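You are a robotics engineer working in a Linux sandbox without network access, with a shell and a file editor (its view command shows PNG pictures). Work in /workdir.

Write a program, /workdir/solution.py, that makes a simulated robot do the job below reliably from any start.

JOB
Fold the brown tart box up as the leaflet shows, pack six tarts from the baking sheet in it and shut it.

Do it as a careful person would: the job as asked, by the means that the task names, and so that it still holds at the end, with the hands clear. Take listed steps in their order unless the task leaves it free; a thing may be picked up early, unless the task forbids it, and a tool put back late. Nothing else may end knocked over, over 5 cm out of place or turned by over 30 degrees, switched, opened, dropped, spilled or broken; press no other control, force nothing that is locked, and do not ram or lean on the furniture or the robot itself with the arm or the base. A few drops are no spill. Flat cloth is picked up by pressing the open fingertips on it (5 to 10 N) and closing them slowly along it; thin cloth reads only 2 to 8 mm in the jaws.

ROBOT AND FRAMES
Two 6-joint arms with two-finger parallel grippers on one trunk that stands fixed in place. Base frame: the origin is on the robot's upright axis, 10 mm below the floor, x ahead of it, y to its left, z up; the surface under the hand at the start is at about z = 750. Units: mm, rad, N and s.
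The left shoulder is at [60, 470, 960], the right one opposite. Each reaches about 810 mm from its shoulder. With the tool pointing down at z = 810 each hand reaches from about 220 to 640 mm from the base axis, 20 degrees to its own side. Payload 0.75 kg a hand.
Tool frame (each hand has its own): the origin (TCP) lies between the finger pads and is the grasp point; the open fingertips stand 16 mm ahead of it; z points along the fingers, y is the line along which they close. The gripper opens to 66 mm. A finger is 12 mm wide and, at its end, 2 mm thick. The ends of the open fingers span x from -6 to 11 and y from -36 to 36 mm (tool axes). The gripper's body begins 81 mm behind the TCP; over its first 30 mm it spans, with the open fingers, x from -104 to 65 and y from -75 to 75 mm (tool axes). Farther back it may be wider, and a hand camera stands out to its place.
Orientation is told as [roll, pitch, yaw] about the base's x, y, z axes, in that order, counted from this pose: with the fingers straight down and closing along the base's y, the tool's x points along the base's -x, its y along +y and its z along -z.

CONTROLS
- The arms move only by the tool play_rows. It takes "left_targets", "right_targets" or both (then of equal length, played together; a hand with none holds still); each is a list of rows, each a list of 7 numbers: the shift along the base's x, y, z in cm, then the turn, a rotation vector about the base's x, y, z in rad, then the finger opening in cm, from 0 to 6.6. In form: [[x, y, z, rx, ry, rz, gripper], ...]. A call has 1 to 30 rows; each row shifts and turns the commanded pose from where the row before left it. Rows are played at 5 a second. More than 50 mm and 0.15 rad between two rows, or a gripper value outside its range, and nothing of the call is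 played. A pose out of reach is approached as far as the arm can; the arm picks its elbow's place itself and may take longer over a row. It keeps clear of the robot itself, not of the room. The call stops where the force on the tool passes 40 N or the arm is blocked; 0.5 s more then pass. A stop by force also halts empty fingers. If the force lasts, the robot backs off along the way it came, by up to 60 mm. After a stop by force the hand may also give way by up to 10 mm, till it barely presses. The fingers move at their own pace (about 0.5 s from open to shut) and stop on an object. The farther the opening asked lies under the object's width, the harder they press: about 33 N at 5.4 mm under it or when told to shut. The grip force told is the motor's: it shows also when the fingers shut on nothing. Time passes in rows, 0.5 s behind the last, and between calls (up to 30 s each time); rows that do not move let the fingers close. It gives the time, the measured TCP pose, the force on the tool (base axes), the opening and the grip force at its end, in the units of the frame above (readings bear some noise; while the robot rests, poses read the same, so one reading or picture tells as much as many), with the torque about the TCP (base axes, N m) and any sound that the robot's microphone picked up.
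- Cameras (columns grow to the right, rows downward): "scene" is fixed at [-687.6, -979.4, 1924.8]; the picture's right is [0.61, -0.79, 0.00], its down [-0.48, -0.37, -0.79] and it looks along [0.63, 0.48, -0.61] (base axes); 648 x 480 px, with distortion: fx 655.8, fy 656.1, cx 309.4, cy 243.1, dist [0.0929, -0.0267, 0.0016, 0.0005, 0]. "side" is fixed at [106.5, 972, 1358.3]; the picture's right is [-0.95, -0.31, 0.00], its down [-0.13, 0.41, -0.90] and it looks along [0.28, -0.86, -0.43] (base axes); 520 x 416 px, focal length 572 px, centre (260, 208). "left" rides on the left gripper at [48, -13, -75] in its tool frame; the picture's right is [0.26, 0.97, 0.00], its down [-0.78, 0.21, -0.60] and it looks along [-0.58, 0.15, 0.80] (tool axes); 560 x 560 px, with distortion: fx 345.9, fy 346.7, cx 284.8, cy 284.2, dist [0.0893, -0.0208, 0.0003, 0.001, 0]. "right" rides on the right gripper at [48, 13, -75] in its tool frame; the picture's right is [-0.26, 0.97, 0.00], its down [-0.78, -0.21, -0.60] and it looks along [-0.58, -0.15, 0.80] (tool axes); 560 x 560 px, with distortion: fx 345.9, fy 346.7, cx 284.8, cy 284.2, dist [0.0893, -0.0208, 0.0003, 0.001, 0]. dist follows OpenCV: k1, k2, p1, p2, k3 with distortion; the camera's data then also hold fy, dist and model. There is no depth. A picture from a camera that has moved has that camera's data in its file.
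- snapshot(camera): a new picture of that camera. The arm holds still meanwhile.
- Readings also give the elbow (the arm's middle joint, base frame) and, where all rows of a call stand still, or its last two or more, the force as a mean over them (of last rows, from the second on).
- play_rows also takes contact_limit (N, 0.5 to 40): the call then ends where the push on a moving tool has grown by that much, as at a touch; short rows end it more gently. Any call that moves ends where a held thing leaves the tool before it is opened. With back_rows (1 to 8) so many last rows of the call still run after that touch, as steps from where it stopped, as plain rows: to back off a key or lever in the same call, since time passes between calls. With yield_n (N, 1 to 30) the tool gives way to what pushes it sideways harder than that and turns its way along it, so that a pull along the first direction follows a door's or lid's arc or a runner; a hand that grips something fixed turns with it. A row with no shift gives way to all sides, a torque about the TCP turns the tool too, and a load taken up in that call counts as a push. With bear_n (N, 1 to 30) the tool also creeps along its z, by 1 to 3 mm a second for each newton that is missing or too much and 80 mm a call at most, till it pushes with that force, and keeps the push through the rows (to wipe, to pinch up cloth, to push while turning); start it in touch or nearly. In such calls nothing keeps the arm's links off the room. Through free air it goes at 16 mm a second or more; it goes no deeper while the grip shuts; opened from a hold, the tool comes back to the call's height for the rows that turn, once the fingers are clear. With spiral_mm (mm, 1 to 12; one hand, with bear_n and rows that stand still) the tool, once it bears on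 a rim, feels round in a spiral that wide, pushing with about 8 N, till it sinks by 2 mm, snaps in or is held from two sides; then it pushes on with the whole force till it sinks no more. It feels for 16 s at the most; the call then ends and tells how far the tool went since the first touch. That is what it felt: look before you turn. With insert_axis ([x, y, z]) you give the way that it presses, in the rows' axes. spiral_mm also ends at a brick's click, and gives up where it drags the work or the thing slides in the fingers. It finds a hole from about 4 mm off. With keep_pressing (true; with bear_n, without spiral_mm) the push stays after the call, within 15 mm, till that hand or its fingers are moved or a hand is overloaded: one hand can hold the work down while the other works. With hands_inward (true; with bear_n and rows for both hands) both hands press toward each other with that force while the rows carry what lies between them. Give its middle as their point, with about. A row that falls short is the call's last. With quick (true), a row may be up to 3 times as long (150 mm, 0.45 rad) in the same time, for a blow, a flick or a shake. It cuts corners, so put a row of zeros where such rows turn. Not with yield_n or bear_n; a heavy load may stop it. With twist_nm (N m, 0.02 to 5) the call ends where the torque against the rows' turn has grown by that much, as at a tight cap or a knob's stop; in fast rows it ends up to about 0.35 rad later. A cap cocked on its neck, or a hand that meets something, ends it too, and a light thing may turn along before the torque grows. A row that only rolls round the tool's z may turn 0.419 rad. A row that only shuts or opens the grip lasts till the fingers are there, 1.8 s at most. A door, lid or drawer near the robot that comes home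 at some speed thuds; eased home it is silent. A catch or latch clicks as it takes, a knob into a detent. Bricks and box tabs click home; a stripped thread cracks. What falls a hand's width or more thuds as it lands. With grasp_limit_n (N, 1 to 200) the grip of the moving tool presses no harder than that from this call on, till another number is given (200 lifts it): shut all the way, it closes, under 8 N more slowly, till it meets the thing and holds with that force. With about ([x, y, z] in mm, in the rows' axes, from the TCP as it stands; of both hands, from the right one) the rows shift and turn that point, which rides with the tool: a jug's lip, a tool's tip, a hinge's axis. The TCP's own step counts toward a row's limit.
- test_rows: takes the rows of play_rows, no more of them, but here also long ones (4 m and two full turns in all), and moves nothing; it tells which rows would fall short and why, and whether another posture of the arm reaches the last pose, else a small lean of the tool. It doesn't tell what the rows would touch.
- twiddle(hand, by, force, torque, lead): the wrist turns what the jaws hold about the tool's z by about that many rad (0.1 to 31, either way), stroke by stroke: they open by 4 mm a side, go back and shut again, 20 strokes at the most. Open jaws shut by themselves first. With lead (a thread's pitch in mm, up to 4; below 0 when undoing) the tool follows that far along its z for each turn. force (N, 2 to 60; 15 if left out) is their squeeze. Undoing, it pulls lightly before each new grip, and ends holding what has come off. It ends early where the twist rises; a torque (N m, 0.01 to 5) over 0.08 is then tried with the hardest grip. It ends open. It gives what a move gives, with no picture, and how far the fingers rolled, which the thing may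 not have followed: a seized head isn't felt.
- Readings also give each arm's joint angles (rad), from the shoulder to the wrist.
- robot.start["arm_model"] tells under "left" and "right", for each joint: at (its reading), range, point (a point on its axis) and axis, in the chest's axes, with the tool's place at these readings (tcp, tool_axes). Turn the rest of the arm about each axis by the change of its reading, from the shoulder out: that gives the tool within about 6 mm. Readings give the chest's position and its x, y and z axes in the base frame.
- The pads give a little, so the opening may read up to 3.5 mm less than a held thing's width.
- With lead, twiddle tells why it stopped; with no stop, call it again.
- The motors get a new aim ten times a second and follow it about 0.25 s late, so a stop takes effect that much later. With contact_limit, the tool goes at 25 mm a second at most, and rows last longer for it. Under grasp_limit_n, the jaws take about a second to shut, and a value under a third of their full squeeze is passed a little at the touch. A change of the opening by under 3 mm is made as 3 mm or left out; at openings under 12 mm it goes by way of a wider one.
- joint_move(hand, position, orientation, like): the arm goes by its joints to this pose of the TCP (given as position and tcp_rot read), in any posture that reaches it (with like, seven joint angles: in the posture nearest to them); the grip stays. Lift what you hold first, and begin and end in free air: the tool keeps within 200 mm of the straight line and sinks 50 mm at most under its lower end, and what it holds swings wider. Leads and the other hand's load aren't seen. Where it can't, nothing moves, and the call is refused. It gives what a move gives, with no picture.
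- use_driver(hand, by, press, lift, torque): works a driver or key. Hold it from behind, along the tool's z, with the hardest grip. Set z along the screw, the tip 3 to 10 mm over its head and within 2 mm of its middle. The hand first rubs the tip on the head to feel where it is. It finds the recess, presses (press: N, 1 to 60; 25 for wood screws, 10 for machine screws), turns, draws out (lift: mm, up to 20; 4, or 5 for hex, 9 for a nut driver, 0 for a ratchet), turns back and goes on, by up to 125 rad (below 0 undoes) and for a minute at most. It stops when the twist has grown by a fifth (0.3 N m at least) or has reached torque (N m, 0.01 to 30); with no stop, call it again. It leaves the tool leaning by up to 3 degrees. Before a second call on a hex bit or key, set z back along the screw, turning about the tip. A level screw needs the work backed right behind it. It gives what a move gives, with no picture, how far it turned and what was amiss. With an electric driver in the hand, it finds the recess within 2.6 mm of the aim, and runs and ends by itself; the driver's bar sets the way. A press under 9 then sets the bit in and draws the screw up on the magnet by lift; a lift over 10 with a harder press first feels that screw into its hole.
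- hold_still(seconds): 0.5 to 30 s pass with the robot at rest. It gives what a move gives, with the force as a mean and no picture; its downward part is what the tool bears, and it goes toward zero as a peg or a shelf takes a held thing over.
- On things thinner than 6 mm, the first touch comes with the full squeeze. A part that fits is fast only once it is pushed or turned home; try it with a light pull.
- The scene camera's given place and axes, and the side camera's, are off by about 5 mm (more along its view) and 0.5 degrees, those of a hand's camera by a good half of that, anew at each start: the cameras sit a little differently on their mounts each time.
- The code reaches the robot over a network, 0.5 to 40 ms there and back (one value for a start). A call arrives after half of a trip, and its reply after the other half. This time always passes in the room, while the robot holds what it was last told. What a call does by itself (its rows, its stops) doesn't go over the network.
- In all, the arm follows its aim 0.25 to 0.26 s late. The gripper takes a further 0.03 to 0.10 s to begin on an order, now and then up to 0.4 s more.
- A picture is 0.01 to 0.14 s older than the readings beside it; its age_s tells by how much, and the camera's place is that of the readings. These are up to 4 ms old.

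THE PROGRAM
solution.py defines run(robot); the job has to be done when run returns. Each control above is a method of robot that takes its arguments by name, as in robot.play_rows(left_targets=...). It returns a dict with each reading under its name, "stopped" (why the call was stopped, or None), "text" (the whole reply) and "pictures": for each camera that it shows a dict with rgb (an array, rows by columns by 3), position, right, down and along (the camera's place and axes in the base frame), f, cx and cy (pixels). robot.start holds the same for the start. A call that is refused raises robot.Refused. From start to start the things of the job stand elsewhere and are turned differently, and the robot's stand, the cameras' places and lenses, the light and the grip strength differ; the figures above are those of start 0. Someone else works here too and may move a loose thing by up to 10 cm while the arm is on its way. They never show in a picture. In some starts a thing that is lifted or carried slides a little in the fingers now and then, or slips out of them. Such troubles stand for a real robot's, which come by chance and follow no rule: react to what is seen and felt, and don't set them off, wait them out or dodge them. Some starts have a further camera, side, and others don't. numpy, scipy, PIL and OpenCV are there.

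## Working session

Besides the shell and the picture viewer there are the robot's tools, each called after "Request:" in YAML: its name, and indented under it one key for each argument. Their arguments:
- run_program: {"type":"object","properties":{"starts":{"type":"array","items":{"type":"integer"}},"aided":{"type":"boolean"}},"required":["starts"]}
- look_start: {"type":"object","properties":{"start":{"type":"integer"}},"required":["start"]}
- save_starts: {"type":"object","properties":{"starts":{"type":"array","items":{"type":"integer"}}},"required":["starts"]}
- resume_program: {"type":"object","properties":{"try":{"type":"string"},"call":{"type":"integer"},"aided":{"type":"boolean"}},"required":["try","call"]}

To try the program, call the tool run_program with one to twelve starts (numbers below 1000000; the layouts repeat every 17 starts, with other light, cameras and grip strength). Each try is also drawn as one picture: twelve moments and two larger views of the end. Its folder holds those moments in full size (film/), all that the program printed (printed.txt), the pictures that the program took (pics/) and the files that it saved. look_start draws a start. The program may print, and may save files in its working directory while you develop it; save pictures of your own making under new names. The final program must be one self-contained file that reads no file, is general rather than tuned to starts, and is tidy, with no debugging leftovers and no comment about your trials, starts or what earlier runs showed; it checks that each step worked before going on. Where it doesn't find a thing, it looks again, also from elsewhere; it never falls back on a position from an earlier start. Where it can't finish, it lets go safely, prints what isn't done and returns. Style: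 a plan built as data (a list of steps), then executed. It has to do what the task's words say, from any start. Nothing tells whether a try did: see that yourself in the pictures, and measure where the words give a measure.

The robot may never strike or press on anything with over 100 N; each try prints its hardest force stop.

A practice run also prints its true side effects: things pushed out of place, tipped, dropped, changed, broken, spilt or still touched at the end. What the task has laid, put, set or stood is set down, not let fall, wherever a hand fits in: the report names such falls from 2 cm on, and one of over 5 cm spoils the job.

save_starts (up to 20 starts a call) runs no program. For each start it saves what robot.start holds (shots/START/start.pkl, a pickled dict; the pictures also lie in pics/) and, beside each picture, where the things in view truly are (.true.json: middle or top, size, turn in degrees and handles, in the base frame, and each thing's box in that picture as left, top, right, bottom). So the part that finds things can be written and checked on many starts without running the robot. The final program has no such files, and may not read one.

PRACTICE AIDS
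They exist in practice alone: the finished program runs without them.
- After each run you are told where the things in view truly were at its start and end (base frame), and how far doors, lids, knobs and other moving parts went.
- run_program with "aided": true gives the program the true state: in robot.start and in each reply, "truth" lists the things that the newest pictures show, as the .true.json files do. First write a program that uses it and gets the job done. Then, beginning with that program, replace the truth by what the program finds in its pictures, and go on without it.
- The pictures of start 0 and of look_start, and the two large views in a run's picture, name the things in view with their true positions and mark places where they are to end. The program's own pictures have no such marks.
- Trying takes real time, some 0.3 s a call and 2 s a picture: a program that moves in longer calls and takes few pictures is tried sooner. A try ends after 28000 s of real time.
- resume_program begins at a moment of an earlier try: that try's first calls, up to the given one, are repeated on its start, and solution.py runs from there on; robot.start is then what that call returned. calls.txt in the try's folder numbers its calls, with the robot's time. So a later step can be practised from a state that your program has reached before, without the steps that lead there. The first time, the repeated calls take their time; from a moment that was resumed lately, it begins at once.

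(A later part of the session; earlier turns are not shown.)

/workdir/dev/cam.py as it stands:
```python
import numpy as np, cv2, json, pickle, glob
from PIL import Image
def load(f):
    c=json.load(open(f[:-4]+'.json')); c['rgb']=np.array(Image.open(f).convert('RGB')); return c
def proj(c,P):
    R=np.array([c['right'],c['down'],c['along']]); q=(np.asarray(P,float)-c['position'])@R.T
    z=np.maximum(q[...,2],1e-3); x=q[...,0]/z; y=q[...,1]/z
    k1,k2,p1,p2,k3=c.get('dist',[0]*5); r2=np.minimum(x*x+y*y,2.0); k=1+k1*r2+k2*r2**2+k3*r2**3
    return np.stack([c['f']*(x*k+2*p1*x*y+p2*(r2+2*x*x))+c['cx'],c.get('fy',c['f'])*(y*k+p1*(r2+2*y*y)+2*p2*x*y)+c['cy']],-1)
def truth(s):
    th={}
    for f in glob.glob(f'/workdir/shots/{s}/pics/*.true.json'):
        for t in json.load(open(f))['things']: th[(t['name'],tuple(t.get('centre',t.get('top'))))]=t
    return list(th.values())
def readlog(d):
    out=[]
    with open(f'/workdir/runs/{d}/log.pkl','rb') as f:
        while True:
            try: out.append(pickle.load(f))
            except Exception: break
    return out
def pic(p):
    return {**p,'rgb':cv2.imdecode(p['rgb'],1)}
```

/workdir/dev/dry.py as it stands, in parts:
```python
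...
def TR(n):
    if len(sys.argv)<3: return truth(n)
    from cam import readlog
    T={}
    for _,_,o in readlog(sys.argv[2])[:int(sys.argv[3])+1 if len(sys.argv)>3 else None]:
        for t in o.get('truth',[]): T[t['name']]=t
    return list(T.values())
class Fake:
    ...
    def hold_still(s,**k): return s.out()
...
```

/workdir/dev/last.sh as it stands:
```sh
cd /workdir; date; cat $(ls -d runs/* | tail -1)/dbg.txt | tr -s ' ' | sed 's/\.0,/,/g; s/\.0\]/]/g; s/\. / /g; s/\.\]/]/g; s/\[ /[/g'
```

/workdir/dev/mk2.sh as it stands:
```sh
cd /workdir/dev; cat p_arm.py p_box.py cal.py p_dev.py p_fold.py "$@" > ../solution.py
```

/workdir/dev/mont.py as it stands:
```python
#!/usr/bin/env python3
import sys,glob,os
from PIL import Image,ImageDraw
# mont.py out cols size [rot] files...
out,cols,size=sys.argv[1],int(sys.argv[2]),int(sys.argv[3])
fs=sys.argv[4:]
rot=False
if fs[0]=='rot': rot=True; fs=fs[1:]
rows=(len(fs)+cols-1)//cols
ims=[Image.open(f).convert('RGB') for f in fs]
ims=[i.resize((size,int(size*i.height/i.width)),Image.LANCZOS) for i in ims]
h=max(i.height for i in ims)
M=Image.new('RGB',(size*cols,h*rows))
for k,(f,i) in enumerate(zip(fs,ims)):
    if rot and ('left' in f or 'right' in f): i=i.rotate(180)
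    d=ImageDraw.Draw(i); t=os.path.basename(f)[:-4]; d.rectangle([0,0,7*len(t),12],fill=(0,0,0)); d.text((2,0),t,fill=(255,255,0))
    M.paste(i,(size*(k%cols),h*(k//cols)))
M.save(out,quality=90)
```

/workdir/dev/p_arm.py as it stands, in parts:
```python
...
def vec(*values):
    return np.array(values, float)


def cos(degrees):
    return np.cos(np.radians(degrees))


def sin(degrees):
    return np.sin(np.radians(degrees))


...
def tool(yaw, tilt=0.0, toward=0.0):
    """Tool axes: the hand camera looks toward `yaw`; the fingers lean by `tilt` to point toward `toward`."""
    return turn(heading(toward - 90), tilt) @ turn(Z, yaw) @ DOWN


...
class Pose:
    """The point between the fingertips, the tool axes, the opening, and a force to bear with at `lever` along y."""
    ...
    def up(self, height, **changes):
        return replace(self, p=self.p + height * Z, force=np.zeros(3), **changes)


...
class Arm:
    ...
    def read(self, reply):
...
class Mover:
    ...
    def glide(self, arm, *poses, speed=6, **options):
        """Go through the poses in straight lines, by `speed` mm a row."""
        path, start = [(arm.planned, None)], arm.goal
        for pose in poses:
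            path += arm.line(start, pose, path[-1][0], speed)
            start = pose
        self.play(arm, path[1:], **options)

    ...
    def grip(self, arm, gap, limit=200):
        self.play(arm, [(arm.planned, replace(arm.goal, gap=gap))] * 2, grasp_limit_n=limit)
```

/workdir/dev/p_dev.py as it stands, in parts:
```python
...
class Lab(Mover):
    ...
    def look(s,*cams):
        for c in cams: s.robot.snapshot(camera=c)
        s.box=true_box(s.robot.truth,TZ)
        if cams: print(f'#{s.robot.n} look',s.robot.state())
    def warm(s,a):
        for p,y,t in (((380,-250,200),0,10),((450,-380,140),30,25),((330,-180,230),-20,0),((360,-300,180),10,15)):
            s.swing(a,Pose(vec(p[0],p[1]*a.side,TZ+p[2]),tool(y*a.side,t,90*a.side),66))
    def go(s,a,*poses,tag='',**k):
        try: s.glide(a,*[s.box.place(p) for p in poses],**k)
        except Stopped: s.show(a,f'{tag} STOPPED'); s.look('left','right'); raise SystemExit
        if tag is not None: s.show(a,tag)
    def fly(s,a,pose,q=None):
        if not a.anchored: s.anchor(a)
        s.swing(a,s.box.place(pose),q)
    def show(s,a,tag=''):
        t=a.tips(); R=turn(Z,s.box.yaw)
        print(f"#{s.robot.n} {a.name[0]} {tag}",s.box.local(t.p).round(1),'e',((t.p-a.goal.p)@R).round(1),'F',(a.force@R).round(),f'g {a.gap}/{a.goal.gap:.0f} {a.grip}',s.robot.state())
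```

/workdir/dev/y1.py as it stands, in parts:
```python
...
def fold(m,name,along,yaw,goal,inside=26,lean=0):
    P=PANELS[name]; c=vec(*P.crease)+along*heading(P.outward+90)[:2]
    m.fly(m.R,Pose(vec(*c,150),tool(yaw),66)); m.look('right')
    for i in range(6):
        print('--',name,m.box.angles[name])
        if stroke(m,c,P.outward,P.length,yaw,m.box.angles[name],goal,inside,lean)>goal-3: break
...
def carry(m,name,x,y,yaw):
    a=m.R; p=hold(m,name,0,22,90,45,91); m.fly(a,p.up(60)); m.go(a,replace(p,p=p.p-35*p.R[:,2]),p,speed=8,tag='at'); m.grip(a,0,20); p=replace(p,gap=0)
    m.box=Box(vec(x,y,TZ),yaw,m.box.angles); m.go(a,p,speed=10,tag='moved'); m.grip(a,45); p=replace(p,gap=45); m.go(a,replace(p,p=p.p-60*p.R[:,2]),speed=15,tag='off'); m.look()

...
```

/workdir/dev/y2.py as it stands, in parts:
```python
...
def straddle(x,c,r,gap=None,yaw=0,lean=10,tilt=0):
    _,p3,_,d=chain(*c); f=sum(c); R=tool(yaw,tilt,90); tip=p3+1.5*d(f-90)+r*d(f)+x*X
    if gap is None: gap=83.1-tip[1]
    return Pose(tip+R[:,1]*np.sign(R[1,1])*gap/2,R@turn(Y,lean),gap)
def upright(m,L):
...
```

```bash
cd /workdir; sh dev/last.sh
```

```text
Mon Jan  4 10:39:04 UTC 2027
#12 look c3=36 FFE=85 c2=77 c1=51 FS=87 NFE=86 FBE=81 NS=86 NBE=81 FW=67 flap=67 NW=71 box=(386, -185, 742, 2, 0)
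#16 r down 26 [12.1 82.5 1.6] e [0.1 -1.2 0.4] F [2 3 16] g 55.2/56 0.0 
#18 r [88 45] [9.8 72.8 22.5] e [-2.2 -2.4 -1.2] F [3 8 23] g 53.8/55 0.1 c3=34 FFE=92 c2=70 c1=88 FS=86 NFE=93 box=(386, -187, 742, 2, 0)
#19 look 
#20 l over [-80 77.8 54.2] e [-2 0.6 0.4] F [-3 7 4] g 59.8/60 0.0 
#21 l cap [-77.5 72.6 42.9] e [0.5 -0.4 1.8] F [-3 7 5] g 47.9/48 0.1 
#22 l cap [-77.6 71.4 35.6] e [0.4 -1.6 4.6] F [-4 7 7] g 48.1/48 0.7 c3=35
#24 r off [13 19.3 163.5] e [1 2 2.4] F [-0 2 -6] g 65.9/66 0.0 c3=36 FFE=89 c2=73 c1=85 FS=87 NFE=89 NS=87
#27 look 
#28 r on [64.9 73.3 40.1] e [-1.1 0.3 -1.5] F [11 8 -1] g 31.9/32 0.1 c3=43 c2=86 c1=87 FS=89 NS=89 box=(386, -185, 742, 2, 0)
#29 l away [-122.8 234.8 120.1] e [-0.4 0.2 -0.9] F [3 -7 -4] g 65.7/66 0.0 c3=42
#30 r (88, 90, 45) [64.6 72.3 36.8] e [-1.4 3.9 2.8] F [12 10 -0] g 29.4/29 1.5 c3=46 c2=89 c1=88 box=(386, -186, 742, 2, 0)
#31 r (90, 92, 55) [65.3 72.3 29.4] e [-0.7 3.8 5.2] F [12 9 2] g 29.6/29 2.0 c3=58 FFE=90 c2=88 NFE=90
#32 TEXT stopped in row 3 (right hand): the held thing left the tool; the commanded pose is now the measured one
#33 r (90, 95, 63) [65.4 72.6 18 ] e [-0.6 1.8 1.4] F [5 4 7] g 24.6/25 3.1 c3=62 c2=97 c1=89 FS=90 NS=90 box=(386, -187, 742, 3, 0)
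#34 r (90, 85, 82) [67 72.9 17.9] e [1 -1 0.8] F [-6 -4 6] g 22.3/18 20.0 c3=64 c2=96 box=(387, -187, 742, 2, 0)
#35 r (90, 70, 110) [68.5 76.4 19 ] e [2.5 -2 0.2] F [-13 -10 4] g 18.9/9 29.1 c3=73 c2=89 box=(388, -184, 742, 2, 0)
#37 r pinch [68.5 76.4 19 ] e [2.5 -2 0.3] F [-11 -9 5] g 18.9/0 28.6 c3=75 c2=88
#38 r ease [68.6 76.6 19.1] e [2.6 -1.8 0.4] F [-3 -4 7] g 18.9/16 14.3 
#40 r pinch [68.6 76.9 19.3] e [2.6 -1.6 0.6] F [6 4 6] g 18.1/0 33.2 c3=79 c2=86
#41 r ease [68.3 77.1 19.1] e [2.3 -1.3 0.3] F [-8 -7 5] g 18.3/16 11.4 
#43 r pinch [68.3 77.3 19.1] e [2.3 -1.1 0.4] F [0 -1 6] g 17.2/0 32.6 c3=83 c2=83
#44 r ease [68.3 77.5 19.2] e [2.3 -1 0.5] F [1 0 4] g 17.4/16 9.8 
#46 look 
#48 r open [64 75 43.2] e [0.1 -0.6 -0.5] F [-1 -1 -5] g 50.4/50 0.1 c3=45 FFE=89 c2=75 c1=81 NFE=89 box=(386, -183, 742, 2, 0)
#52 look c3=43 FFE=85 c2=72 c1=52 FS=88 NFE=86 NS=87 box=(387, -185, 742, 2, 0)
```

```bash
cd /workdir; cat > dev/x16.py <<'EOF'
def run(robot):
    m=Lab(robot); m.warm(m.R); m.warm(m.L); a,b=m.L,m.R; x=60
    upright(m,54)
    def S(C,r,t,extra=0):
        p=straddle(x,C,r,tilt=t); return straddle(x,C,r,p.gap+max(0,sin(t-5.5))*(50-p.p[2])+extra,tilt=t)
    for C,r,t in (((88,90,45),30,4),((90,92,55),37,10),((90,95,63),42,12),((90,88,76),42,12),((90,80,91),42,11),((90,70,110),42,9)):
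        m.go(b,S(C,r,t),speed=4,tag=str(C))
        if b.force[2]>25: break
    else:
        for i in range(2):
            m.grip(b,0); m.robot.hold_still(seconds=2); m.show(b,'pinch'); m.glide(b,b.goal.up(0,gap=b.gap+7)); m.show(b,'ease')
    m.look('left','right'); m.glide(b,b.goal.up(25)); m.grip(b,50); m.show(b,'open'); m.glide(b,b.goal.up(100),speed=15)
    m.look('left','right','scene')
EOF
sh dev/mk2.sh y1.py y2.py x16.py; python3 dev/dry.py 5 043_start5
```

```text
ok 49 calls 72 s
```

Request:
resume_program:
  try: "043_start5"
  call: 405
  aided: true

```text
start 5: the program ran to its end; ended at 974 s after 49 calls; force stops 0; side effects: none; picture: runs/047_start5/film.png
truly, at the start (base frame, mm): brown tart box middle [398.0, -130.0, 742.0], turned -178.0 degrees; tart middle [463.0, 313.0, 754.0], turned 78.0 degrees; brown tart box inside top [398.0, -132.0, 743.0], turned -178.0 degrees; tart middle [568.0, 272.0, 754.0], turned 41.0 degrees; tart middle [594.0, 202.0, 754.0], turned -33.0 degrees; tart middle [543.0, 341.0, 754.0], turned 115.0 degrees; tart middle [515.0, 173.0, 754.0], turned -70.0 degrees; tart middle [489.0, 243.0, 754.0], turned 4.0 degrees; brown tart box front wall middle [395.0, -23.0, 742.0], turned to -0.0 degrees (shut 90.0, open 0.0); brown tart box wall top middle [394.0, 6.0, 742.0], turned to -0.0 degrees (shut 90.0, open 0.0); brown tart box inner wall middle [393.0, 34.0, 742.0], turned to -0.0 degrees (shut 90.0, open 0.0); brown tart box right front ear middle [263.0, -27.0, 742.0], turned to -0.0 degrees (shut 90.0, open 0.0); brown tart box right side middle [266.0, -134.0, 742.0], turned to 0.0 degrees (shut 90.0, open 0.0); baking sheet middle [529.0, 257.0, 745.0], turned 20.0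 degrees; brown tart box left front ear middle [527.0, -19.0, 742.0], turned to -0.0 degrees (shut 90.0, open 0.0); brown tart box left side middle [530.0, -126.0, 742.0], turned to 0.0 degrees (shut 90.0, open 0.0)
truly, at the end (base frame, mm): brown tart box middle [383.0, -187.0, 742.0], turned -178.0 degrees; tart middle [463.0, 313.0, 754.0], turned 78.0 degrees; brown tart box inside top [383.0, -189.0, 743.0], turned -178.0 degrees; tart middle [568.0, 272.0, 754.0], turned 41.0 degrees; tart middle [594.0, 202.0, 754.0], turned -33.0 degrees; tart middle [543.0, 341.0, 754.0], turned 115.0 degrees; tart middle [515.0, 173.0, 754.0], turned -70.0 degrees; tart middle [489.0, 243.0, 754.0], turned 4.0 degrees; brown tart box wall top middle [380.0, -108.0, 793.0], turned to 82.9 degrees (shut 90.0, open 0.0); brown tart box inner wall middle [380.0, -112.0, 768.0], turned to 96.2 degrees (shut 90.0, open 0.0); brown tart box front wall middle [380.0, -105.0, 767.0], turned to 89.5 degrees (shut 90.0, open 0.0); brown tart box left side middle [490.0, -183.0, 767.0], turned to 89.8 degrees (shut 90.0, open 0.0); brown tart box right front ear middle [303.0, -111.0, 768.0], turned to 89.6 degrees (shut 90.0, open 0.0); brown tart box left back ear middle [465.0, -267.0, 767.0], turned to 80.6 degrees (shut 90.0, open 0.0); brown tart box right side middle [276.0, -191.0, 767.0], turned to 88.9 degrees (shut 90.0, open 0.0); brown tart box back wall middle [387.0, -294.0, 742.0], turned to -0.0 degrees (shut 90.0, open 0.0)
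truly, parts that move: brown tart box front wall turns from 90 (shut) to 0 (open) degrees: -0 at the start, -0 to 90.5 on the way, 89.5 at the end; brown tart box wall top turns from 90 (shut) to 0 (open) degrees: -0 at the start, -0 to 97.5 on the way, 82.9 at the end; brown tart box inner wall turns from 90 (shut) to 0 (open) degrees: -0 at the start, -0 to 108.1 on the way, 96.2 at the end; brown tart box right front ear turns from 90 (shut) to 0 (open) degrees: -0 at the start, -0 to 92.7 on the way, 89.6 at the end; brown tart box right side turns from 90 (shut) to 0 (open) degrees: 0 at the start, 0 to 90 on the way, 88.9 at the end; brown tart box left front ear turns from 90 (shut) to 0 (open) degrees: -0 at the start, -0 to 91.7 on the way, 89.6 at the end; brown tart box left side turns from 90 (shut) to 0 (open) degrees: 0 at the start, 0 to 90 on the way, 89.8 at the end; brown tart box left back ear turns from 90 (shut) to 0 (open) degrees: 80.8 at the start, 80.6 to 80.8 on the way, 80.6 at the end
```

```bash
cd /workdir; sh dev/last.sh | tail -n +10
```

```text
#27 look 
#28 r on [66 73.3 41 ] e [0 0.2 -0.5] F [13 10 -0] g 32.3/32 0.3 c3=42 c2=83 c1=86 FS=89 NS=89 box=(386, -185, 742, 2, 0)
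#29 l away [-123.6 235.9 120.2] e [-1.2 0.2 -0.8] F [3 -7 -5] g 65.7/66 0.1 
#30 r (88, 90, 45) [61.8 70.4 38.4] e [1.8 2.1 3.9] F [11 10 -1] g 29.6/29 0.6 c3=44 FFE=90 c2=90 c1=88 FS=90 NFE=90 NS=90 box=(383, -190, 742, 3, 0)
#31 r (90, 92, 55) [61.8 69.6 28 ] e [1.8 0.6 3.2] F [12 7 -2] g 29.4/32 2.3 c3=53 c2=96 box=(382, -191, 742, 3, 0)
#32 r (90, 95, 63) [61.3 73 21.1] e [1.3 1 4.5] F [-1 -0 7] g 27.7/29 2.0 c3=62 c2=98 c1=89 box=(382, -190, 742, 3, 0)
#33 r (90, 88, 76) [61.8 73.6 20.6] e [1.8 -0.6 5.2] F [-9 -7 9] g 26.9/25 10.7 c2=97
#34 r (90, 80, 91) [64 73.7 21.1] e [4 -2.9 6.7] F [-11 -9 10] g 23.9/20 19.5 c3=70 FFE=91 c2=90 c1=90 NFE=91 NS=89 box=(383, -188, 742, 2, 0)
#35 r (90, 70, 110) [65.7 76 21.4] e [5.7 -3.5 7.6] F [-12 -10 11] g 18.9/12 24.0 c3=87 FFE=90 c2=78 NFE=90 box=(384, -186, 742, 1, 0)
#37 r pinch [65.1 78.8 20.8] e [5.1 -0.7 7 ] F [-9 -7 8] g 9.9/0 32.9 c3=108 c2=72 box=(383, -188, 742, 1, 0)
#38 TEXT heard: click, click
#38 r ease [61.9 81 15.9] e [1.9 1.5 2.1] F [4 2 2] g 16.6/17 0.1 c3=98 c2=81 box=(383, -188, 742, 2, 0)
#40 r pinch [61 80.6 16.3] e [1 1.1 2.5] F [-8 -5 6] g 9.7/0 33.0 c2=82 box=(383, -187, 742, 2, 0)
#41 r ease [61.4 81.3 15 ] e [1.4 1.8 1.2] F [2 1 1] g 16.2/17 0.0 c3=96 c2=83
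#43 look 
#45 r open [62.3 78.5 37.6] e [-0.6 0.1 -1.2] F [3 2 -5] g 50.2/50 0.0 
#49 look 
```

```bash
cd /workdir; cat >> dev/y2.py <<'EOF'
def lidpt(x,c4,c5,r,depth=0):
    d=lambda f:vec(0,-cos(f),sin(f)); return vec(x,-81.6,1.5)+51*d(c4)+r*d(c4+c5)+depth*d(c4+c5+90)
def raise_back(m):
    a,b=m.L,m.R
    h=Pose(vec(-50,78.5,18),tool(0),40); m.fly(a,h.up(90)); m.go(a,h,speed=10,tag=None); m.grip(a,0); m.show(a,'holds')
    def w(f,gap): return Pose(lidpt(102.2,f,0,100,18),tool(-90,np.interp(f,(0,90),(-25,35)),-90),gap)
    m.fly(b,w(0,36).up(90)); m.look('right'); m.go(b,w(0,36),speed=10,tag='at'); m.grip(b,0,15)
    for F in ((5,10,20,30),(40,50,60),(70,80,88)): m.go(b,*[w(f,0) for f in F],speed=8,tag=str(F[-1]))
    m.robot.hold_still(seconds=3); m.go(b,*[w(f,0) for f in (75,62,50)],speed=8,tag='back'); m.grip(b,36); p=w(50,36)
    m.go(b,replace(p,p=p.p-70*p.R[:,2]),speed=12,tag='off'); m.glide(b,b.goal.up(70),speed=20)
    m.grip(a,40); m.go(a,h.up(90),speed=15); m.look('left')
def pusher(x,c4,c5,r=125,tilt=30):
    d=lambda f:vec(0,-cos(f),sin(f)); f=c4+c5
    tip=lidpt(x,c4,c5,153,-1.5)-(153-r)*d(max(f,111-tilt))
    return Pose(tip+2.5*d(max(f,81)-90)*(1 if f<150 else .6),tool(0,tilt,90),0)
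EOF
cat > dev/x17.py <<'EOF'
def run(robot):
    m=Lab(robot); m.warm(m.R); m.warm(m.L); a,b=m.L,m.R
    m.fly(m.R,Pose(vec(0,0,150),tool(90),66)); m.look('right')
    carry(m,'near side',390,-70,0)
    fold(m,'far wing',0,90,176,48); fold(m,'near wing',0,90,176,48); fold(m,'flap',0,0,176,48)
    m.fly(m.R,Pose(vec(0,-150,170),tool(0),66)); m.look('right')
    raise_back(m)
EOF
sh dev/mk2.sh y1.py y2.py x17.py; python3 dev/dry.py 5 047_start5
```

```text
call 25 slab 137 pitch 0.06
call 26 slab 138 pitch 0.05
call 28 slab 140 pitch 0.08
call 29 slab 148 pitch 0.09Traceback (most recent call last):
  File "/workdir/dev/dry.py", line 51, in <module>
    M=runpy.run_path('/workdir/solution.py'); f=Fake(int(sys.argv[1])); M['run'](f); print('ok',f.n,'calls',round(f.t),'s')
                                                                        ~~~~~~~~^^^
  File "/workdir/solution.py", line 603, in run
    raise_back(m)
    ~~~~~~~~~~^^^
  File "/workdir/solution.py", line 586, in raise_back
    h=Pose(vec(-50,78.5,18),tool(0),40); m.fly(a,h.up(90)); m.go(a,h,speed=10,tag=None); m.grip(a,0); m.show(a,'holds')
                                         ~~~~~^^^^^^^^^^^^
  File "/workdir/solution.py", line 390, in fly
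    s.swing(a,s.box.place(pose),q)
    ~~~~~~~^^^^^^^^^^^^^^^^^^^^^^^
  File "/workdir/solution.py", line 249, in swing
    start, q = arm.planned, arm.solve(pose, USUAL_POSTURE) if q is None else q
                            ~~~~~~~~~^^^^^^^^^^^^^^^^^^^^^
  File "/workdir/solution.py", line 130, in solve
    return self.joints(pose.p - TCP_TO_TIPS * pose.R[:, 2] - self.shift, pose.R, near) - self.offsets
           ~~~~~~~~~~~^^^^^^^^^^^^^^^^^^^^^^^^^^^^^^^^^^^^^^^^^^^^^^^^^^^^^^^^^^^^^^^^
  File "/workdir/solution.py", line 112, in joints
    raise Unreachable
<run_path>.Unreachable
```

```bash
cd /workdir; python3 - <<'EOF'
s=open('dev/dry.py').read()
s=s.replace("    return list(T.values())","    if 'BOX' in os.environ: b=T['brown tart box']; x,y,w=map(float,os.environ['BOX'].split(',')); b['centre']=[x,y,742]; b['yaw']=180+w\n    return list(T.values())")
open('dev/dry.py','w').write(s)
EOF
sed -i "s/fold(m,'far wing',0,90,176,48)/fold(m,'far wing',0,90,176,48,0)/" dev/x17.py; sh dev/mk2.sh y1.py y2.py x17.py; BOX=390,-70,0 python3 dev/dry.py 5 047_start5
```

```text
Traceback (most recent call last):
  File "/workdir/dev/dry.py", line 52, in <module>
    M=runpy.run_path('/workdir/solution.py'); f=Fake(int(sys.argv[1])); M['run'](f); print('ok',f.n,'calls',round(f.t),'s')
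                                                                        ~~~~~~~~^^^
  File "/workdir/solution.py", line 603, in run
    raise_back(m)
    ~~~~~~~~~~^^^
  File "/workdir/solution.py", line 589, in raise_back
    for F in ((5,10,20,30),(40,50,60),(70,80,88)): m.go(b,*[w(f,0) for f in F],speed=8,tag=str(F[-1]))
                                                   ~~~~^^^^^^^^^^^^^^^^^^^^^^^^^^^^^^^^^^^^^^^^^^^^^^^
  File "/workdir/solution.py", line 385, in go
    try: s.glide(a,*[s.box.place(p) for p in poses],**k)
         ~~~~~~~^^^^^^^^^^^^^^^^^^^^^^^^^^^^^^^^^^^^^^^^
  File "/workdir/solution.py", line 243, in glide
    path += arm.line(start, pose, path[-1][0], speed)
            ~~~~~~~~^^^^^^^^^^^^^^^^^^^^^^^^^^^^^^^^^
  File "/workdir/solution.py", line 188, in line
    before, q = q, self.solve(pose, q)
                   ~~~~~~~~~~^^^^^^^^^
  File "/workdir/solution.py", line 130, in solve
    return self.joints(pose.p - TCP_TO_TIPS * pose.R[:, 2] - self.shift, pose.R, near) - self.offsets
           ~~~~~~~~~~~^^^^^^^^^^^^^^^^^^^^^^^^^^^^^^^^^^^^^^^^^^^^^^^^^^^^^^^^^^^^^^^^
  File "/workdir/solution.py", line 112, in joints
    raise Unreachable
<run_path>.Unreachable
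```

```bash
cd /workdir; python3 - <<'EOF'
s=open('dev/y2.py').read()
s=s.replace("lidpt(102.2,f,0,100,18),tool(-90,np.interp(f,(0,90),(-25,35)),-90)","lidpt(102.2,f,0,85,20),tool(90,np.interp(f,(0,60),(-15,15)),-90)")
s=s.replace("((5,10,20,30),(40,50,60),(70,80,88))","((5,10,20),(30,40),(50,60))").replace("(75,62,50)","(50,40,32)").replace("w(50,36)","w(32,36)")
open('dev/y2.py','w').write(s)
EOF
sh dev/mk2.sh y1.py y2.py x17.py; BOX=390,-70,0 python3 dev/dry.py 5 047_start5
```

```text
ok 66 calls 125 s
```

Request:
resume_program:
  try: "047_start5"
  call: 454
  aided: true

```text
start 5: the program ran to its end; ended at 1125 s after 66 calls; force stops 0; side effects: none; picture: runs/048_start5/film.png
truly, at the start (base frame, mm): brown tart box middle [398.0, -130.0, 742.0], turned -178.0 degrees; tart middle [463.0, 313.0, 754.0], turned 78.0 degrees; brown tart box inside top [398.0, -132.0, 743.0], turned -178.0 degrees; tart middle [568.0, 272.0, 754.0], turned 41.0 degrees; tart middle [594.0, 202.0, 754.0], turned -33.0 degrees; tart middle [543.0, 341.0, 754.0], turned 115.0 degrees; tart middle [515.0, 173.0, 754.0], turned -70.0 degrees; tart middle [489.0, 243.0, 754.0], turned 4.0 degrees; brown tart box front wall middle [395.0, -23.0, 742.0], turned to -0.0 degrees (shut 90.0, open 0.0); brown tart box wall top middle [394.0, 6.0, 742.0], turned to -0.0 degrees (shut 90.0, open 0.0); brown tart box inner wall middle [393.0, 34.0, 742.0], turned to -0.0 degrees (shut 90.0, open 0.0); brown tart box right front ear middle [263.0, -27.0, 742.0], turned to -0.0 degrees (shut 90.0, open 0.0); brown tart box right side middle [266.0, -134.0, 742.0], turned to 0.0 degrees (shut 90.0, open 0.0); baking sheet middle [529.0, 257.0, 745.0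], turned 20.0 degrees; brown tart box left front ear middle [527.0, -19.0, 742.0], turned to -0.0 degrees (shut 90.0, open 0.0); brown tart box left side middle [530.0, -126.0, 742.0], turned to 0.0 degrees (shut 90.0, open 0.0)
truly, at the end (base frame, mm): brown tart box middle [389.0, -72.0, 742.0], turned 178.0 degrees; tart middle [463.0, 313.0, 754.0], turned 78.0 degrees; brown tart box inside top [389.0, -74.0, 743.0], turned 178.0 degrees; tart middle [568.0, 272.0, 754.0], turned 41.0 degrees; tart middle [594.0, 202.0, 754.0], turned -33.0 degrees; tart middle [543.0, 341.0, 754.0], turned 115.0 degrees; tart middle [515.0, 173.0, 754.0], turned -70.0 degrees; tart middle [489.0, 243.0, 754.0], turned 4.0 degrees; brown tart box wall top middle [391.0, 6.0, 793.0], turned to 89.7 degrees (shut 90.0, open 0.0); brown tart box right front ear middle [314.0, 9.0, 768.0], turned to 89.6 degrees (shut 90.0, open 0.0); brown tart box inner wall middle [391.0, 3.0, 768.0], turned to 89.5 degrees (shut 90.0, open 0.0); brown tart box front wall middle [392.0, 10.0, 767.0], turned to 89.4 degrees (shut 90.0, open 0.0); brown tart box right side middle [282.0, -68.0, 767.0], turned to 89.2 degrees (shut 90.0, open 0.0); brown tart box left front ear middle [469.0, 4.0, 768.0], turned to 89.6 degrees (shut 90.0, open 0.0); brown tart box right back ear middle [307.0, -152.0, 768.0], turned to 81.3 degrees (shut 90.0, open 0.0); brown tart box left side middle [496.0, -76.0, 767.0], turned to 89.2 degrees (shut 90.0, open 0.0)
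truly, parts that move: brown tart box front wall turns from 90 (shut) to 0 (open) degrees: -0 at the start, -0 to 90.5 on the way, 89.4 at the end; brown tart box wall top turns from 90 (shut) to 0 (open) degrees: -0 at the start, -0 to 97.5 on the way, 89.7 at the end; brown tart box inner wall turns from 90 (shut) to 0 (open) degrees: -0 at the start, -0 to 108.1 on the way, 89.5 at the end; brown tart box right front ear turns from 90 (shut) to 0 (open) degrees: -0 at the start, -0 to 92.7 on the way, 89.6 at the end; brown tart box right side turns from 90 (shut) to 0 (open) degrees: 0 at the start, 0 to 90.2 on the way, 89.2 at the end; brown tart box left front ear turns from 90 (shut) to 0 (open) degrees: -0 at the start, -0 to 91.7 on the way, 89.6 at the end; brown tart box left side turns from 90 (shut) to 0 (open) degrees: 0 at the start, 0 to 90 on the way, 89.2 at the end; brown tart box left back ear turns from 90 (shut) to 0 (open) degrees: 80.8 at the start, 80.6 to 81.4 on the way, 81.4 at the end
```

```bash
cd /workdir; sh dev/last.sh
```

```text
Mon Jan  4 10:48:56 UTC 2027
#12 look c2=83 FFE=90 c3=96 c1=90 FS=90 NFE=90 FBE=81 NS=89 NBE=80 FW=67 flap=67 NW=71 box=(383, -187, 742, 2, 0)
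#14 r at [-105.4 1.1 24.2] e [0.6 1.1 0.7] F [1 1 3] g 44.9/45 0.0 
#16 r moved [-105.9 -0.6 23.7] e [0.1 -0.6 0.2] F [-5 -8 2] g 2.1/0 20.5 NS=90 box=(390, -74, 742, -1, 0)
#18 r off [-105 -0 82.6] e [-0 -0 -0.9] F [-0 0 -6] g 45.1/45 0.1 box=(390, -73, 742, -1, 0)
#20 look 
-- far wing 67.3
#23 r down 48 [86.4 -223.4 1.4] e [1.4 0.6 0.3] F [5 2 12] g 61.5/62 0.0 
#26 r [176 9] [62 -223.7 5.6] e [0.9 0.3 1.6] F [-1 -2 20] g 15.5/14 3.5 FW=172 box=(389, -74, 742, -1, 0)
#28 r free [87.7 -225.1 76.3] e [0.5 -1.1 -1.4] F [-3 -1 -3] g 65.7/66 0.0 FW=100 box=(392, -73, 742, -1, 0)
#30 look 
-- near wing 71.0
#33 r down 48 [-82.9 -224.9 1.6] e [0.7 -0.9 0.4] F [-5 -3 13] g 59.2/59 2.3 
#35 r [176 9] [-63.3 -225.5 5.4] e [-2.1 -1.5 1.3] F [-5 1 27] g 16.0/14 6.5 NW=172
#37 r free [-85.9 -223.5 78 ] e [1.3 0.5 0.3] F [7 4 -4] g 65.9/66 0.0 NW=100 box=(391, -74, 742, -2, 0)
#39 look 
-- flap 67.0
#42 r down 48 [-0.8 -268.9 1.5] e [-0.8 -0.6 0.4] F [-4 -3 12] g 62.4/62 1.0 
#44 r [176 8] [-1.3 -245.9 5.7] e [-1.3 -1.3 1.6] F [3 -4 24] g 16.2/14 5.2 flap=172 box=(390, -73, 742, -1, 0)
#46 r free [0.3 -271 77.8] e [0.3 -0.4 0.1] F [8 3 -5] g 65.9/66 0.0 flap=100 box=(390, -74, 742, -2, 0)
#48 look 
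#51 l holds [-49.5 78.8 16.3] e [0.5 0.3 -1.7] F [1 -2 5] g 8.4/0 32.7 c2=84 box=(390, -72, 742, -2, 0)
#53 look 
#54 r at [101.5 -218.1 20.7] e [-0.7 -0.5 -0.8] F [2 -0 4] g 35.9/36 0.1 
#56 r 20 [102.8 -209.3 62.6] e [0.6 -6.7 -4.2] F [1 -2 -8] g 2.1/0 16.2 c2=88 c3=93 FW=90 lid=2 box=(390, -72, 746, -2, 3)
#57 r 40 [106.2 -185.1 101 ] e [4 -12.1 -3.3] F [-9 -8 -2] g 2.1/0 16.1 c2=90 c3=91 FW=89 lid=12 box=(391, -72, 749, -1, 5)
#58 r 60 [108.3 -147.2 126.3] e [6.1 -14.9 -2.9] F [-9 -12 -2] g 2.1/0 17.0 NS=89 FW=88 lid=29 box=(392, -71, 749, -1, 5)
#60 r back [100.2 -182.7 89.7] e [-2 3.6 -0.8] F [11 7 -2] g 2.1/0 15.8 FW=90 lid=22 box=(389, -72, 743, -2, 1)
#62 r off [101.7 -185.6 159 ] e [-0.5 -0.5 -1.6] F [2 -1 -5] g 36.1/36 0.0 NBE=81 box=(389, -72, 742, -2, 0)
#65 l [-49.1 78.2 105.9] e [0.9 -0.3 -2.1] F [2 -3 -5] g 40.3/40 0.0 c3=90 c1=89 FS=89
#66 look 
```

```bash
cd /workdir; python3 - <<'EOF'
s=open('dev/y2.py').read()
s=s.replace("m.show(a,'holds')\n","m.show(a,'holds')\n    for sx in (1,-1): flatten(m,sx)\n")
s+='''
def flatten(m,sx):
    b=m.R
    def P(f,extra=0):
        d=vec(-sx*sin(f),-cos(f),0); n=vec(sx*cos(f),-sin(f),0)
        return Pose(vec(106.4*sx,-78.2,34)+28*d+(1.5+extra+11*abs(n[0])+9*abs(n[1]))*n,tool(0),0)
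    m.fly(b,P(80,8).up(130,gap=66)); m.look('right'); m.go(b,P(80,8).up(40),P(80,8),*[P(f) for f in np.arange(80,171,10)],speed=8,tag='ear'); m.robot.hold_still(seconds=3)
    m.go(b,*[P(f) for f in np.arange(160,89,-20)],P(85,4),P(85,4).up(90),speed=14,tag='free')
'''
open('dev/y2.py','w').write(s)
EOF
cat > dev/x17.py <<'EOF'
def run(robot):
    m=Lab(robot); m.warm(m.R); m.warm(m.L); a,b=m.L,m.R
    m.fly(m.R,Pose(vec(0,-150,170),tool(0),66)); m.look('right')
    raise_back(m)
    m.fly(m.R,Pose(vec(0,-130,230),tool(0),66)); m.look('right','scene')
EOF
sh dev/mk2.sh y1.py y2.py x17.py; BOX=390,-70,0 python3 dev/dry.py 5 047_start5
```

```text
call 23 hands 3 mm apart (array([  30.  ,  -65.62, -135.  ]), array([  -4.29,   75.  , -117.  ]))
call 25 hands 3 mm apart (array([  -4.29,  -75.  , -135.  ]), array([-30.,  75., -81.]))
ok 43 calls 77 s
```

Request:
resume_program:
  try: "048_start5"
  call: 502
  aided: true

```text
start 5: the program ran to its end; ended at 1182 s after 43 calls; force stops 0; side effects: none; picture: runs/049_start5/film.png
truly, at the start (base frame, mm): brown tart box middle [398.0, -130.0, 742.0], turned -178.0 degrees; tart middle [463.0, 313.0, 754.0], turned 78.0 degrees; brown tart box inside top [398.0, -132.0, 743.0], turned -178.0 degrees; tart middle [568.0, 272.0, 754.0], turned 41.0 degrees; tart middle [594.0, 202.0, 754.0], turned -33.0 degrees; tart middle [543.0, 341.0, 754.0], turned 115.0 degrees; tart middle [515.0, 173.0, 754.0], turned -70.0 degrees; tart middle [489.0, 243.0, 754.0], turned 4.0 degrees; brown tart box front wall middle [395.0, -23.0, 742.0], turned to -0.0 degrees (shut 90.0, open 0.0); brown tart box wall top middle [394.0, 6.0, 742.0], turned to -0.0 degrees (shut 90.0, open 0.0); brown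 tart box inner wall middle [393.0, 34.0, 742.0], turned to -0.0 degrees (shut 90.0, open 0.0); brown tart box right front ear middle [263.0, -27.0, 742.0], turned to -0.0 degrees (shut 90.0, open 0.0); brown tart box right side middle [266.0, -134.0, 742.0], turned to 0.0 degrees (shut 90.0, open 0.0); baking sheet middle [529.0, 257.0, 745.0], turned 20.0 degrees; brown tart box left front ear middle [527.0, -19.0, 742.0], turned to -0.0 degrees (shut 90.0, open 0.0); brown tart box left side middle [530.0, -126.0, 742.0], turned to 0.0 degrees (shut 90.0, open 0.0)
truly, at the end (base frame, mm): brown tart box middle [391.0, -70.0, 742.0], turned 179.0 degrees; tart middle [463.0, 313.0, 754.0], turned 78.0 degrees; brown tart box inside top [391.0, -72.0, 743.0], turned 179.0 degrees; tart middle [568.0, 272.0, 754.0], turned 41.0 degrees; tart middle [594.0, 202.0, 754.0], turned -33.0 degrees; tart middle [543.0, 341.0, 754.0], turned 115.0 degrees; tart middle [515.0, 173.0, 754.0], turned -70.0 degrees; tart middle [489.0, 243.0, 754.0], turned 4.0 degrees; brown tart box wall top middle [393.0, 8.0, 793.0], turned to 89.6 degrees (shut 90.0, open 0.0); brown tart box inner wall middle [393.0, 4.0, 768.0], turned to 89.6 degrees (shut 90.0, open 0.0); brown tart box front wall middle [393.0, 12.0, 767.0], turned to 89.4 degrees (shut 90.0, open 0.0); brown tart box right side middle [284.0, -68.0, 767.0], turned to 89.2 degrees (shut 90.0, open 0.0); brown tart box right back ear middle [311.0, -151.0, 767.0], turned to 81.3 degrees (shut 90.0, open 0.0); brown tart box left side middle [498.0, -73.0, 767.0], turned to 89.7 degrees (shut 90.0, open 0.0); brown tart box left back ear middle [468.0, -148.0, 767.0], turned to 95.2 degrees (shut 90.0, open 0.0);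 brown tart box back wall middle [389.0, -177.0, 746.0], turned to 10.7 degrees (shut 90.0, open 0.0)
truly, parts that move: brown tart box front wall turns from 90 (shut) to 0 (open) degrees: -0 at the start, -0 to 90.5 on the way, 89.4 at the end; brown tart box wall top turns from 90 (shut) to 0 (open) degrees: -0 at the start, -0 to 89.6 on the way, 89.6 at the end; brown tart box inner wall turns from 90 (shut) to 0 (open) degrees: -0 at the start, -0 to 96.4 on the way, 89.6 at the end; brown tart box right front ear turns from 90 (shut) to 0 (open) degrees: -0 at the start, -0 to -0 on the way, -0 at the end; brown tart box right side turns from 90 (shut) to 0 (open) degrees: 0 at the start, 0 to 90.2 on the way, 89.2 at the end; brown tart box left front ear turns from 90 (shut) to 0 (open) degrees: -0 at the start, -0 to 90 on the way, 89.6 at the end; brown tart box left side turns from 90 (shut) to 0 (open) degrees: 0 at the start, 0 to 89.8 on the way, 89.7 at the end; brown tart box left back ear turns from 90 (shut) to 0 (open) degrees: 80.6 at the start, 80.6 to 165 on the way, 95.2 at the end
```

```bash
cd /workdir; sh dev/last.sh
```

```text
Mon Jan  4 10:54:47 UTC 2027
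#12 look NBE=80 FBE=81 NW=100 FW=100 flap=100 NS=90 c2=83 box=(390, -74, 742, -2, 0)
#15 l holds [-49.8 78.4 17.5] e [0.2 -0.1 -0.5] F [2 -4 4] g 8.4/0 32.9 c2=84 c3=96 c1=90 FS=90 box=(390, -72, 742, -2, 0)
#17 look 
#18 r ear [89.6 -56.1 33.7] e [1.8 -3.1 -0.3] F [-10 -9 2] g 0.0/0 25.7 FBE=165
#20 r free [80.8 -97.2 125 ] e [0.9 -1.1 1 ] F [1 1 -6] g 0.0/0 25.7 FBE=95
#22 look 
#23 r ear [-72.3 -68.2 34.6] e [15.6 -15.2 0.6] F [-6 -22 7] g 0.0/0 25.7 NBE=132 box=(395, -68, 742, -2, 0)
#25 r free [-77.9 -96.3 125.5] e [2 -0.3 1.5] F [0 0 -6] g 0.0/0 25.6 NBE=81 c2=85 box=(394, -68, 742, -2, 0)
#27 look FFE=90
#28 r at [102 -217.4 22.3] e [-0.2 0.2 0.8] F [3 1 3] g 35.9/36 0.0 
#30 r 20 [103.3 -209.1 64.3] e [1.1 -6.5 -2.5] F [1 -1 -7] g 2.1/0 16.1 lid=2 FW=90 c2=88 c3=93 box=(394, -70, 746, -2, 3)
#31 r 40 [106.8 -185 102.6] e [4.6 -12.1 -1.6] F [-9 -9 -1] g 2.1/0 16.3 lid=9 FW=89 c2=89 c3=91 box=(395, -69, 749, -1, 5)
#32 r 60 [109.9 -146.3 129.5] e [7.7 -14 0.2] F [-10 -11 -1] g 2.3/0 16.6 FW=88 NS=89 box=(396, -68, 747, 0, 4)
#34 r back [101.7 -184.1 91.9] e [-0.5 2.2 1.3] F [11 7 -1] g 2.1/0 15.9 lid=8 FW=90 box=(391, -70, 742, -1, 0)
#36 r off [102.8 -186.2 160.6] e [0.6 -1.1 0.1] F [1 1 -4] g 36.1/36 0.0 lid=-2
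#39 l [-51.3 77.8 105.2] e [-1.3 -0.7 -2.8] F [1 -1 -6] g 40.3/40 0.1 c4=11 c2=90 c3=90 c1=89
#40 look 
#43 look 
```

```bash
cd /workdir; python3 - <<'EOF'
s=open('dev/y2.py').read()
s=s.replace("Pose(vec(106.4*sx,-78.2,34)+28*d+(1.5+extra+11*abs(n[0])+9*abs(n[1]))*n,tool(0),0)","Pose(vec(106.4*sx,-78.2+4.5,34)+28*d+(1.5+extra+11*abs(n[0])+9*abs(n[1]))*n,tool(0,16,90),0)")
open('dev/y2.py','w').write(s)
EOF
cat > dev/x17.py <<'EOF'
def run(robot):
    m=Lab(robot); m.warm(m.R); m.warm(m.L); a,b=m.L,m.R
    m.fly(m.R,Pose(vec(0,-150,170),tool(0),66)); m.look('right')
    raise_back(m); m.fly(a,Pose(vec(-50,200,150),tool(0),66))
    m.fly(m.R,Pose(vec(0,-130,230),tool(0),66)); m.look('right','scene')
EOF
sh dev/mk2.sh y1.py y2.py x17.py; BOX=390,-70,0 python3 dev/dry.py 5 047_start5
```

```text
call 23 hands 15 mm apart (array([  -4.29,  -75.  , -117.  ]), array([-30.,  75., -81.]))
call 25 hands 18 mm apart (array([  -4.29,  -75.  , -135.  ]), array([-30.,  75., -81.]))
ok 44 calls 78 s
```

Request:
resume_program:
  try: "048_start5"
  call: 502
  aided: true

```text
start 5: the program ran to its end; ended at 1183 s after 44 calls; force stops 0; side effects: none; picture: runs/050_start5/film.png
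truly, at the start (base frame, mm): brown tart box middle [398.0, -130.0, 742.0], turned -178.0 degrees; tart middle [463.0, 313.0, 754.0], turned 78.0 degrees; brown tart box inside top [398.0, -132.0, 743.0], turned -178.0 degrees; tart middle [568.0, 272.0, 754.0], turned 41.0 degrees; tart middle [594.0, 202.0, 754.0], turned -33.0 degrees; tart middle [543.0, 341.0, 754.0], turned 115.0 degrees; tart middle [515.0, 173.0, 754.0], turned -70.0 degrees; tart middle [489.0, 243.0, 754.0], turned 4.0 degrees; brown tart box front wall middle [395.0, -23.0, 742.0], turned to -0.0 degrees (shut 90.0, open 0.0); brown tart box wall top middle [394.0, 6.0, 742.0], turned to -0.0 degrees (shut 90.0, open 0.0); brown tart box inner wall middle [393.0, 34.0, 742.0], turned to -0.0 degrees (shut 90.0, open 0.0); brown tart box right front ear middle [263.0, -27.0, 742.0], turned to -0.0 degrees (shut 90.0, open 0.0); brown tart box right side middle [266.0, -134.0, 742.0], turned to 0.0 degrees (shut 90.0, open 0.0); baking sheet middle [529.0, 257.0, 745.0], turned 20.0 degrees; brown tart box left front ear middle [527.0, -19.0, 742.0], turned to -0.0 degrees (shut 90.0, open 0.0); brown tart box left side middle [530.0, -126.0, 742.0], turned to 0.0 degrees (shut 90.0, open 0.0)
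truly, at the end (base frame, mm): brown tart box middle [390.0, -71.0, 742.0], turned 178.0 degrees; tart middle [463.0, 313.0, 754.0], turned 78.0 degrees; brown tart box inside top [390.0, -73.0, 743.0], turned 178.0 degrees; tart middle [568.0, 272.0, 754.0], turned 41.0 degrees; tart middle [594.0, 202.0, 754.0], turned -33.0 degrees; tart middle [543.0, 341.0, 754.0], turned 115.0 degrees; tart middle [515.0, 173.0, 754.0], turned -70.0 degrees; tart middle [489.0, 243.0, 754.0], turned 4.0 degrees; brown tart box wall top middle [393.0, 7.0, 793.0], turned to 89.3 degrees (shut 90.0, open 0.0); brown tart box front wall middle [393.0, 11.0, 767.0], turned to 89.4 degrees (shut 90.0, open 0.0); brown tart box inner wall middle [392.0, 3.0, 768.0], turned to 89.9 degrees (shut 90.0, open 0.0); brown tart box lid middle [383.0, -278.0, 768.0], turned to -1.5 degrees (shut 90.0, open 0.0); brown tart box lid flap middle [381.0, -345.0, 803.0], turned to 99.6 degrees (shut 90.0, open 0.0); brown tart box right lid wing middle [285.0, -274.0, 787.0], turned to 99.4 degrees (shut 90.0, open 0.0); brown tart box left lid wing middle [485.0, -280.0, 788.0], turned to 89.8 degrees (shut 90.0, open 0.0); brown tart box right back ear middle [310.0, -144.0, 767.0], turned to 95.3 degrees (shut 90.0, open 0.0)
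truly, parts that move: brown tart box front wall turns from 90 (shut) to 0 (open) degrees: -0 at the start, -0 to 90.4 on the way, 89.4 at the end; brown tart box wall top turns from 90 (shut) to 0 (open) degrees: -0 at the start, -0 to 89.3 on the way, 89.3 at the end; brown tart box inner wall turns from 90 (shut) to 0 (open) degrees: -0 at the start, -0 to 96.2 on the way, 89.9 at the end; brown tart box right front ear turns from 90 (shut) to 0 (open) degrees: -0 at the start, -0 to 89.6 on the way, 89.6 at the end; brown tart box right side turns from 90 (shut) to 0 (open) degrees: 0 at the start, 0 to 90.1 on the way, 90.1 at the end; brown tart box left front ear turns from 90 (shut) to 0 (open) degrees: -0 at the start, -0 to 89.9 on the way, 89.6 at the end; brown tart box left side turns from 90 (shut) to 0 (open) degrees: 0 at the start, 0 to 89.7 on the way, 89.7 at the end; brown tart box right back ear turns from 90 (shut) to 0 (open) degrees: 80.5 at the start, 80.4 to 165 on the way, 95.3 at the end
```

```bash
cd /workdir; sh dev/last.sh; d=$(ls -d runs/* | tail -1); python3 dev/mont.py pics/b.jpg 3 420 $(ls $d/pics/*.png | tail -3)
```

```text
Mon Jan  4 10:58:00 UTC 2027
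#12 look NBE=80 FBE=81 NW=100 FW=100 flap=100 NS=90 c2=83 box=(390, -74, 742, -2, 0)
#15 l holds [-50.3 78.9 15.7] e [-0.3 0.4 -2.3] F [5 -6 7] g 8.4/0 32.9 c2=85 c3=96 c1=90 FS=90 box=(390, -72, 742, -2, 0)
#17 look FFE=90
#18 r ear [89.7 -50.6 35.5] e [1.9 -2.1 1.5] F [-10 -8 2] g 0.0/0 25.4 FBE=163
#20 r free [80.5 -92.8 123 ] e [0.7 -1.3 -1 ] F [0 0 -5] g 0.0/0 25.7 FBE=95
#22 look NFE=90
#23 r ear [-84.2 -48.5 33.7] e [3.7 0.1 -0.3] F [-3 -4 2] g 0.0/0 25.7 NBE=165
#25 r free [-78.5 -91.3 124.5] e [1.3 0.2 0.5] F [1 1 -6] g 0.0/0 26.0 NBE=95
#27 look 
#28 r at [102.3 -219 21.3] e [0.1 -1.4 -0.2] F [2 1 3] g 35.9/36 0.1 
#30 r 20 [103.4 -210.1 62.1] e [1.2 -7.5 -4.7] F [1 -2 -8] g 2.1/0 16.2 lid=2 FW=89 c2=88 c3=93 box=(390, -72, 745, -2, 3)
#31 r 40 [107.2 -183.4 104.3] e [5 -10.4 0.1] F [-10 -9 -1] g 2.1/0 16.4 lid=6 c2=89 c3=92 box=(392, -71, 747, -1, 4)
#32 r 60 [109.6 -144.8 130.4] e [7.4 -12.5 1.1] F [-10 -12 -1] g 2.1/0 16.5 lid=7 FW=88 box=(393, -70, 746, 0, 3)
#34 r back [102.2 -185.8 90.5] e [-0 0.5 -0.1] F [10 6 -3] g 2.1/0 16.0 lid=8 FW=90 box=(390, -71, 742, -2, 0)
#36 r off [102.1 -185.4 159.1] e [-0.1 -0.3 -1.4] F [1 0 -6] g 36.1/36 0.1 FBE=94 lid=-2
#39 l [-50.2 78.6 103.2] e [-0.2 0.1 -4.8] F [1 -1 -5] g 40.3/40 0.1 c4=13 c3=90 c1=89
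#40 look 
#44 look NW=99
```

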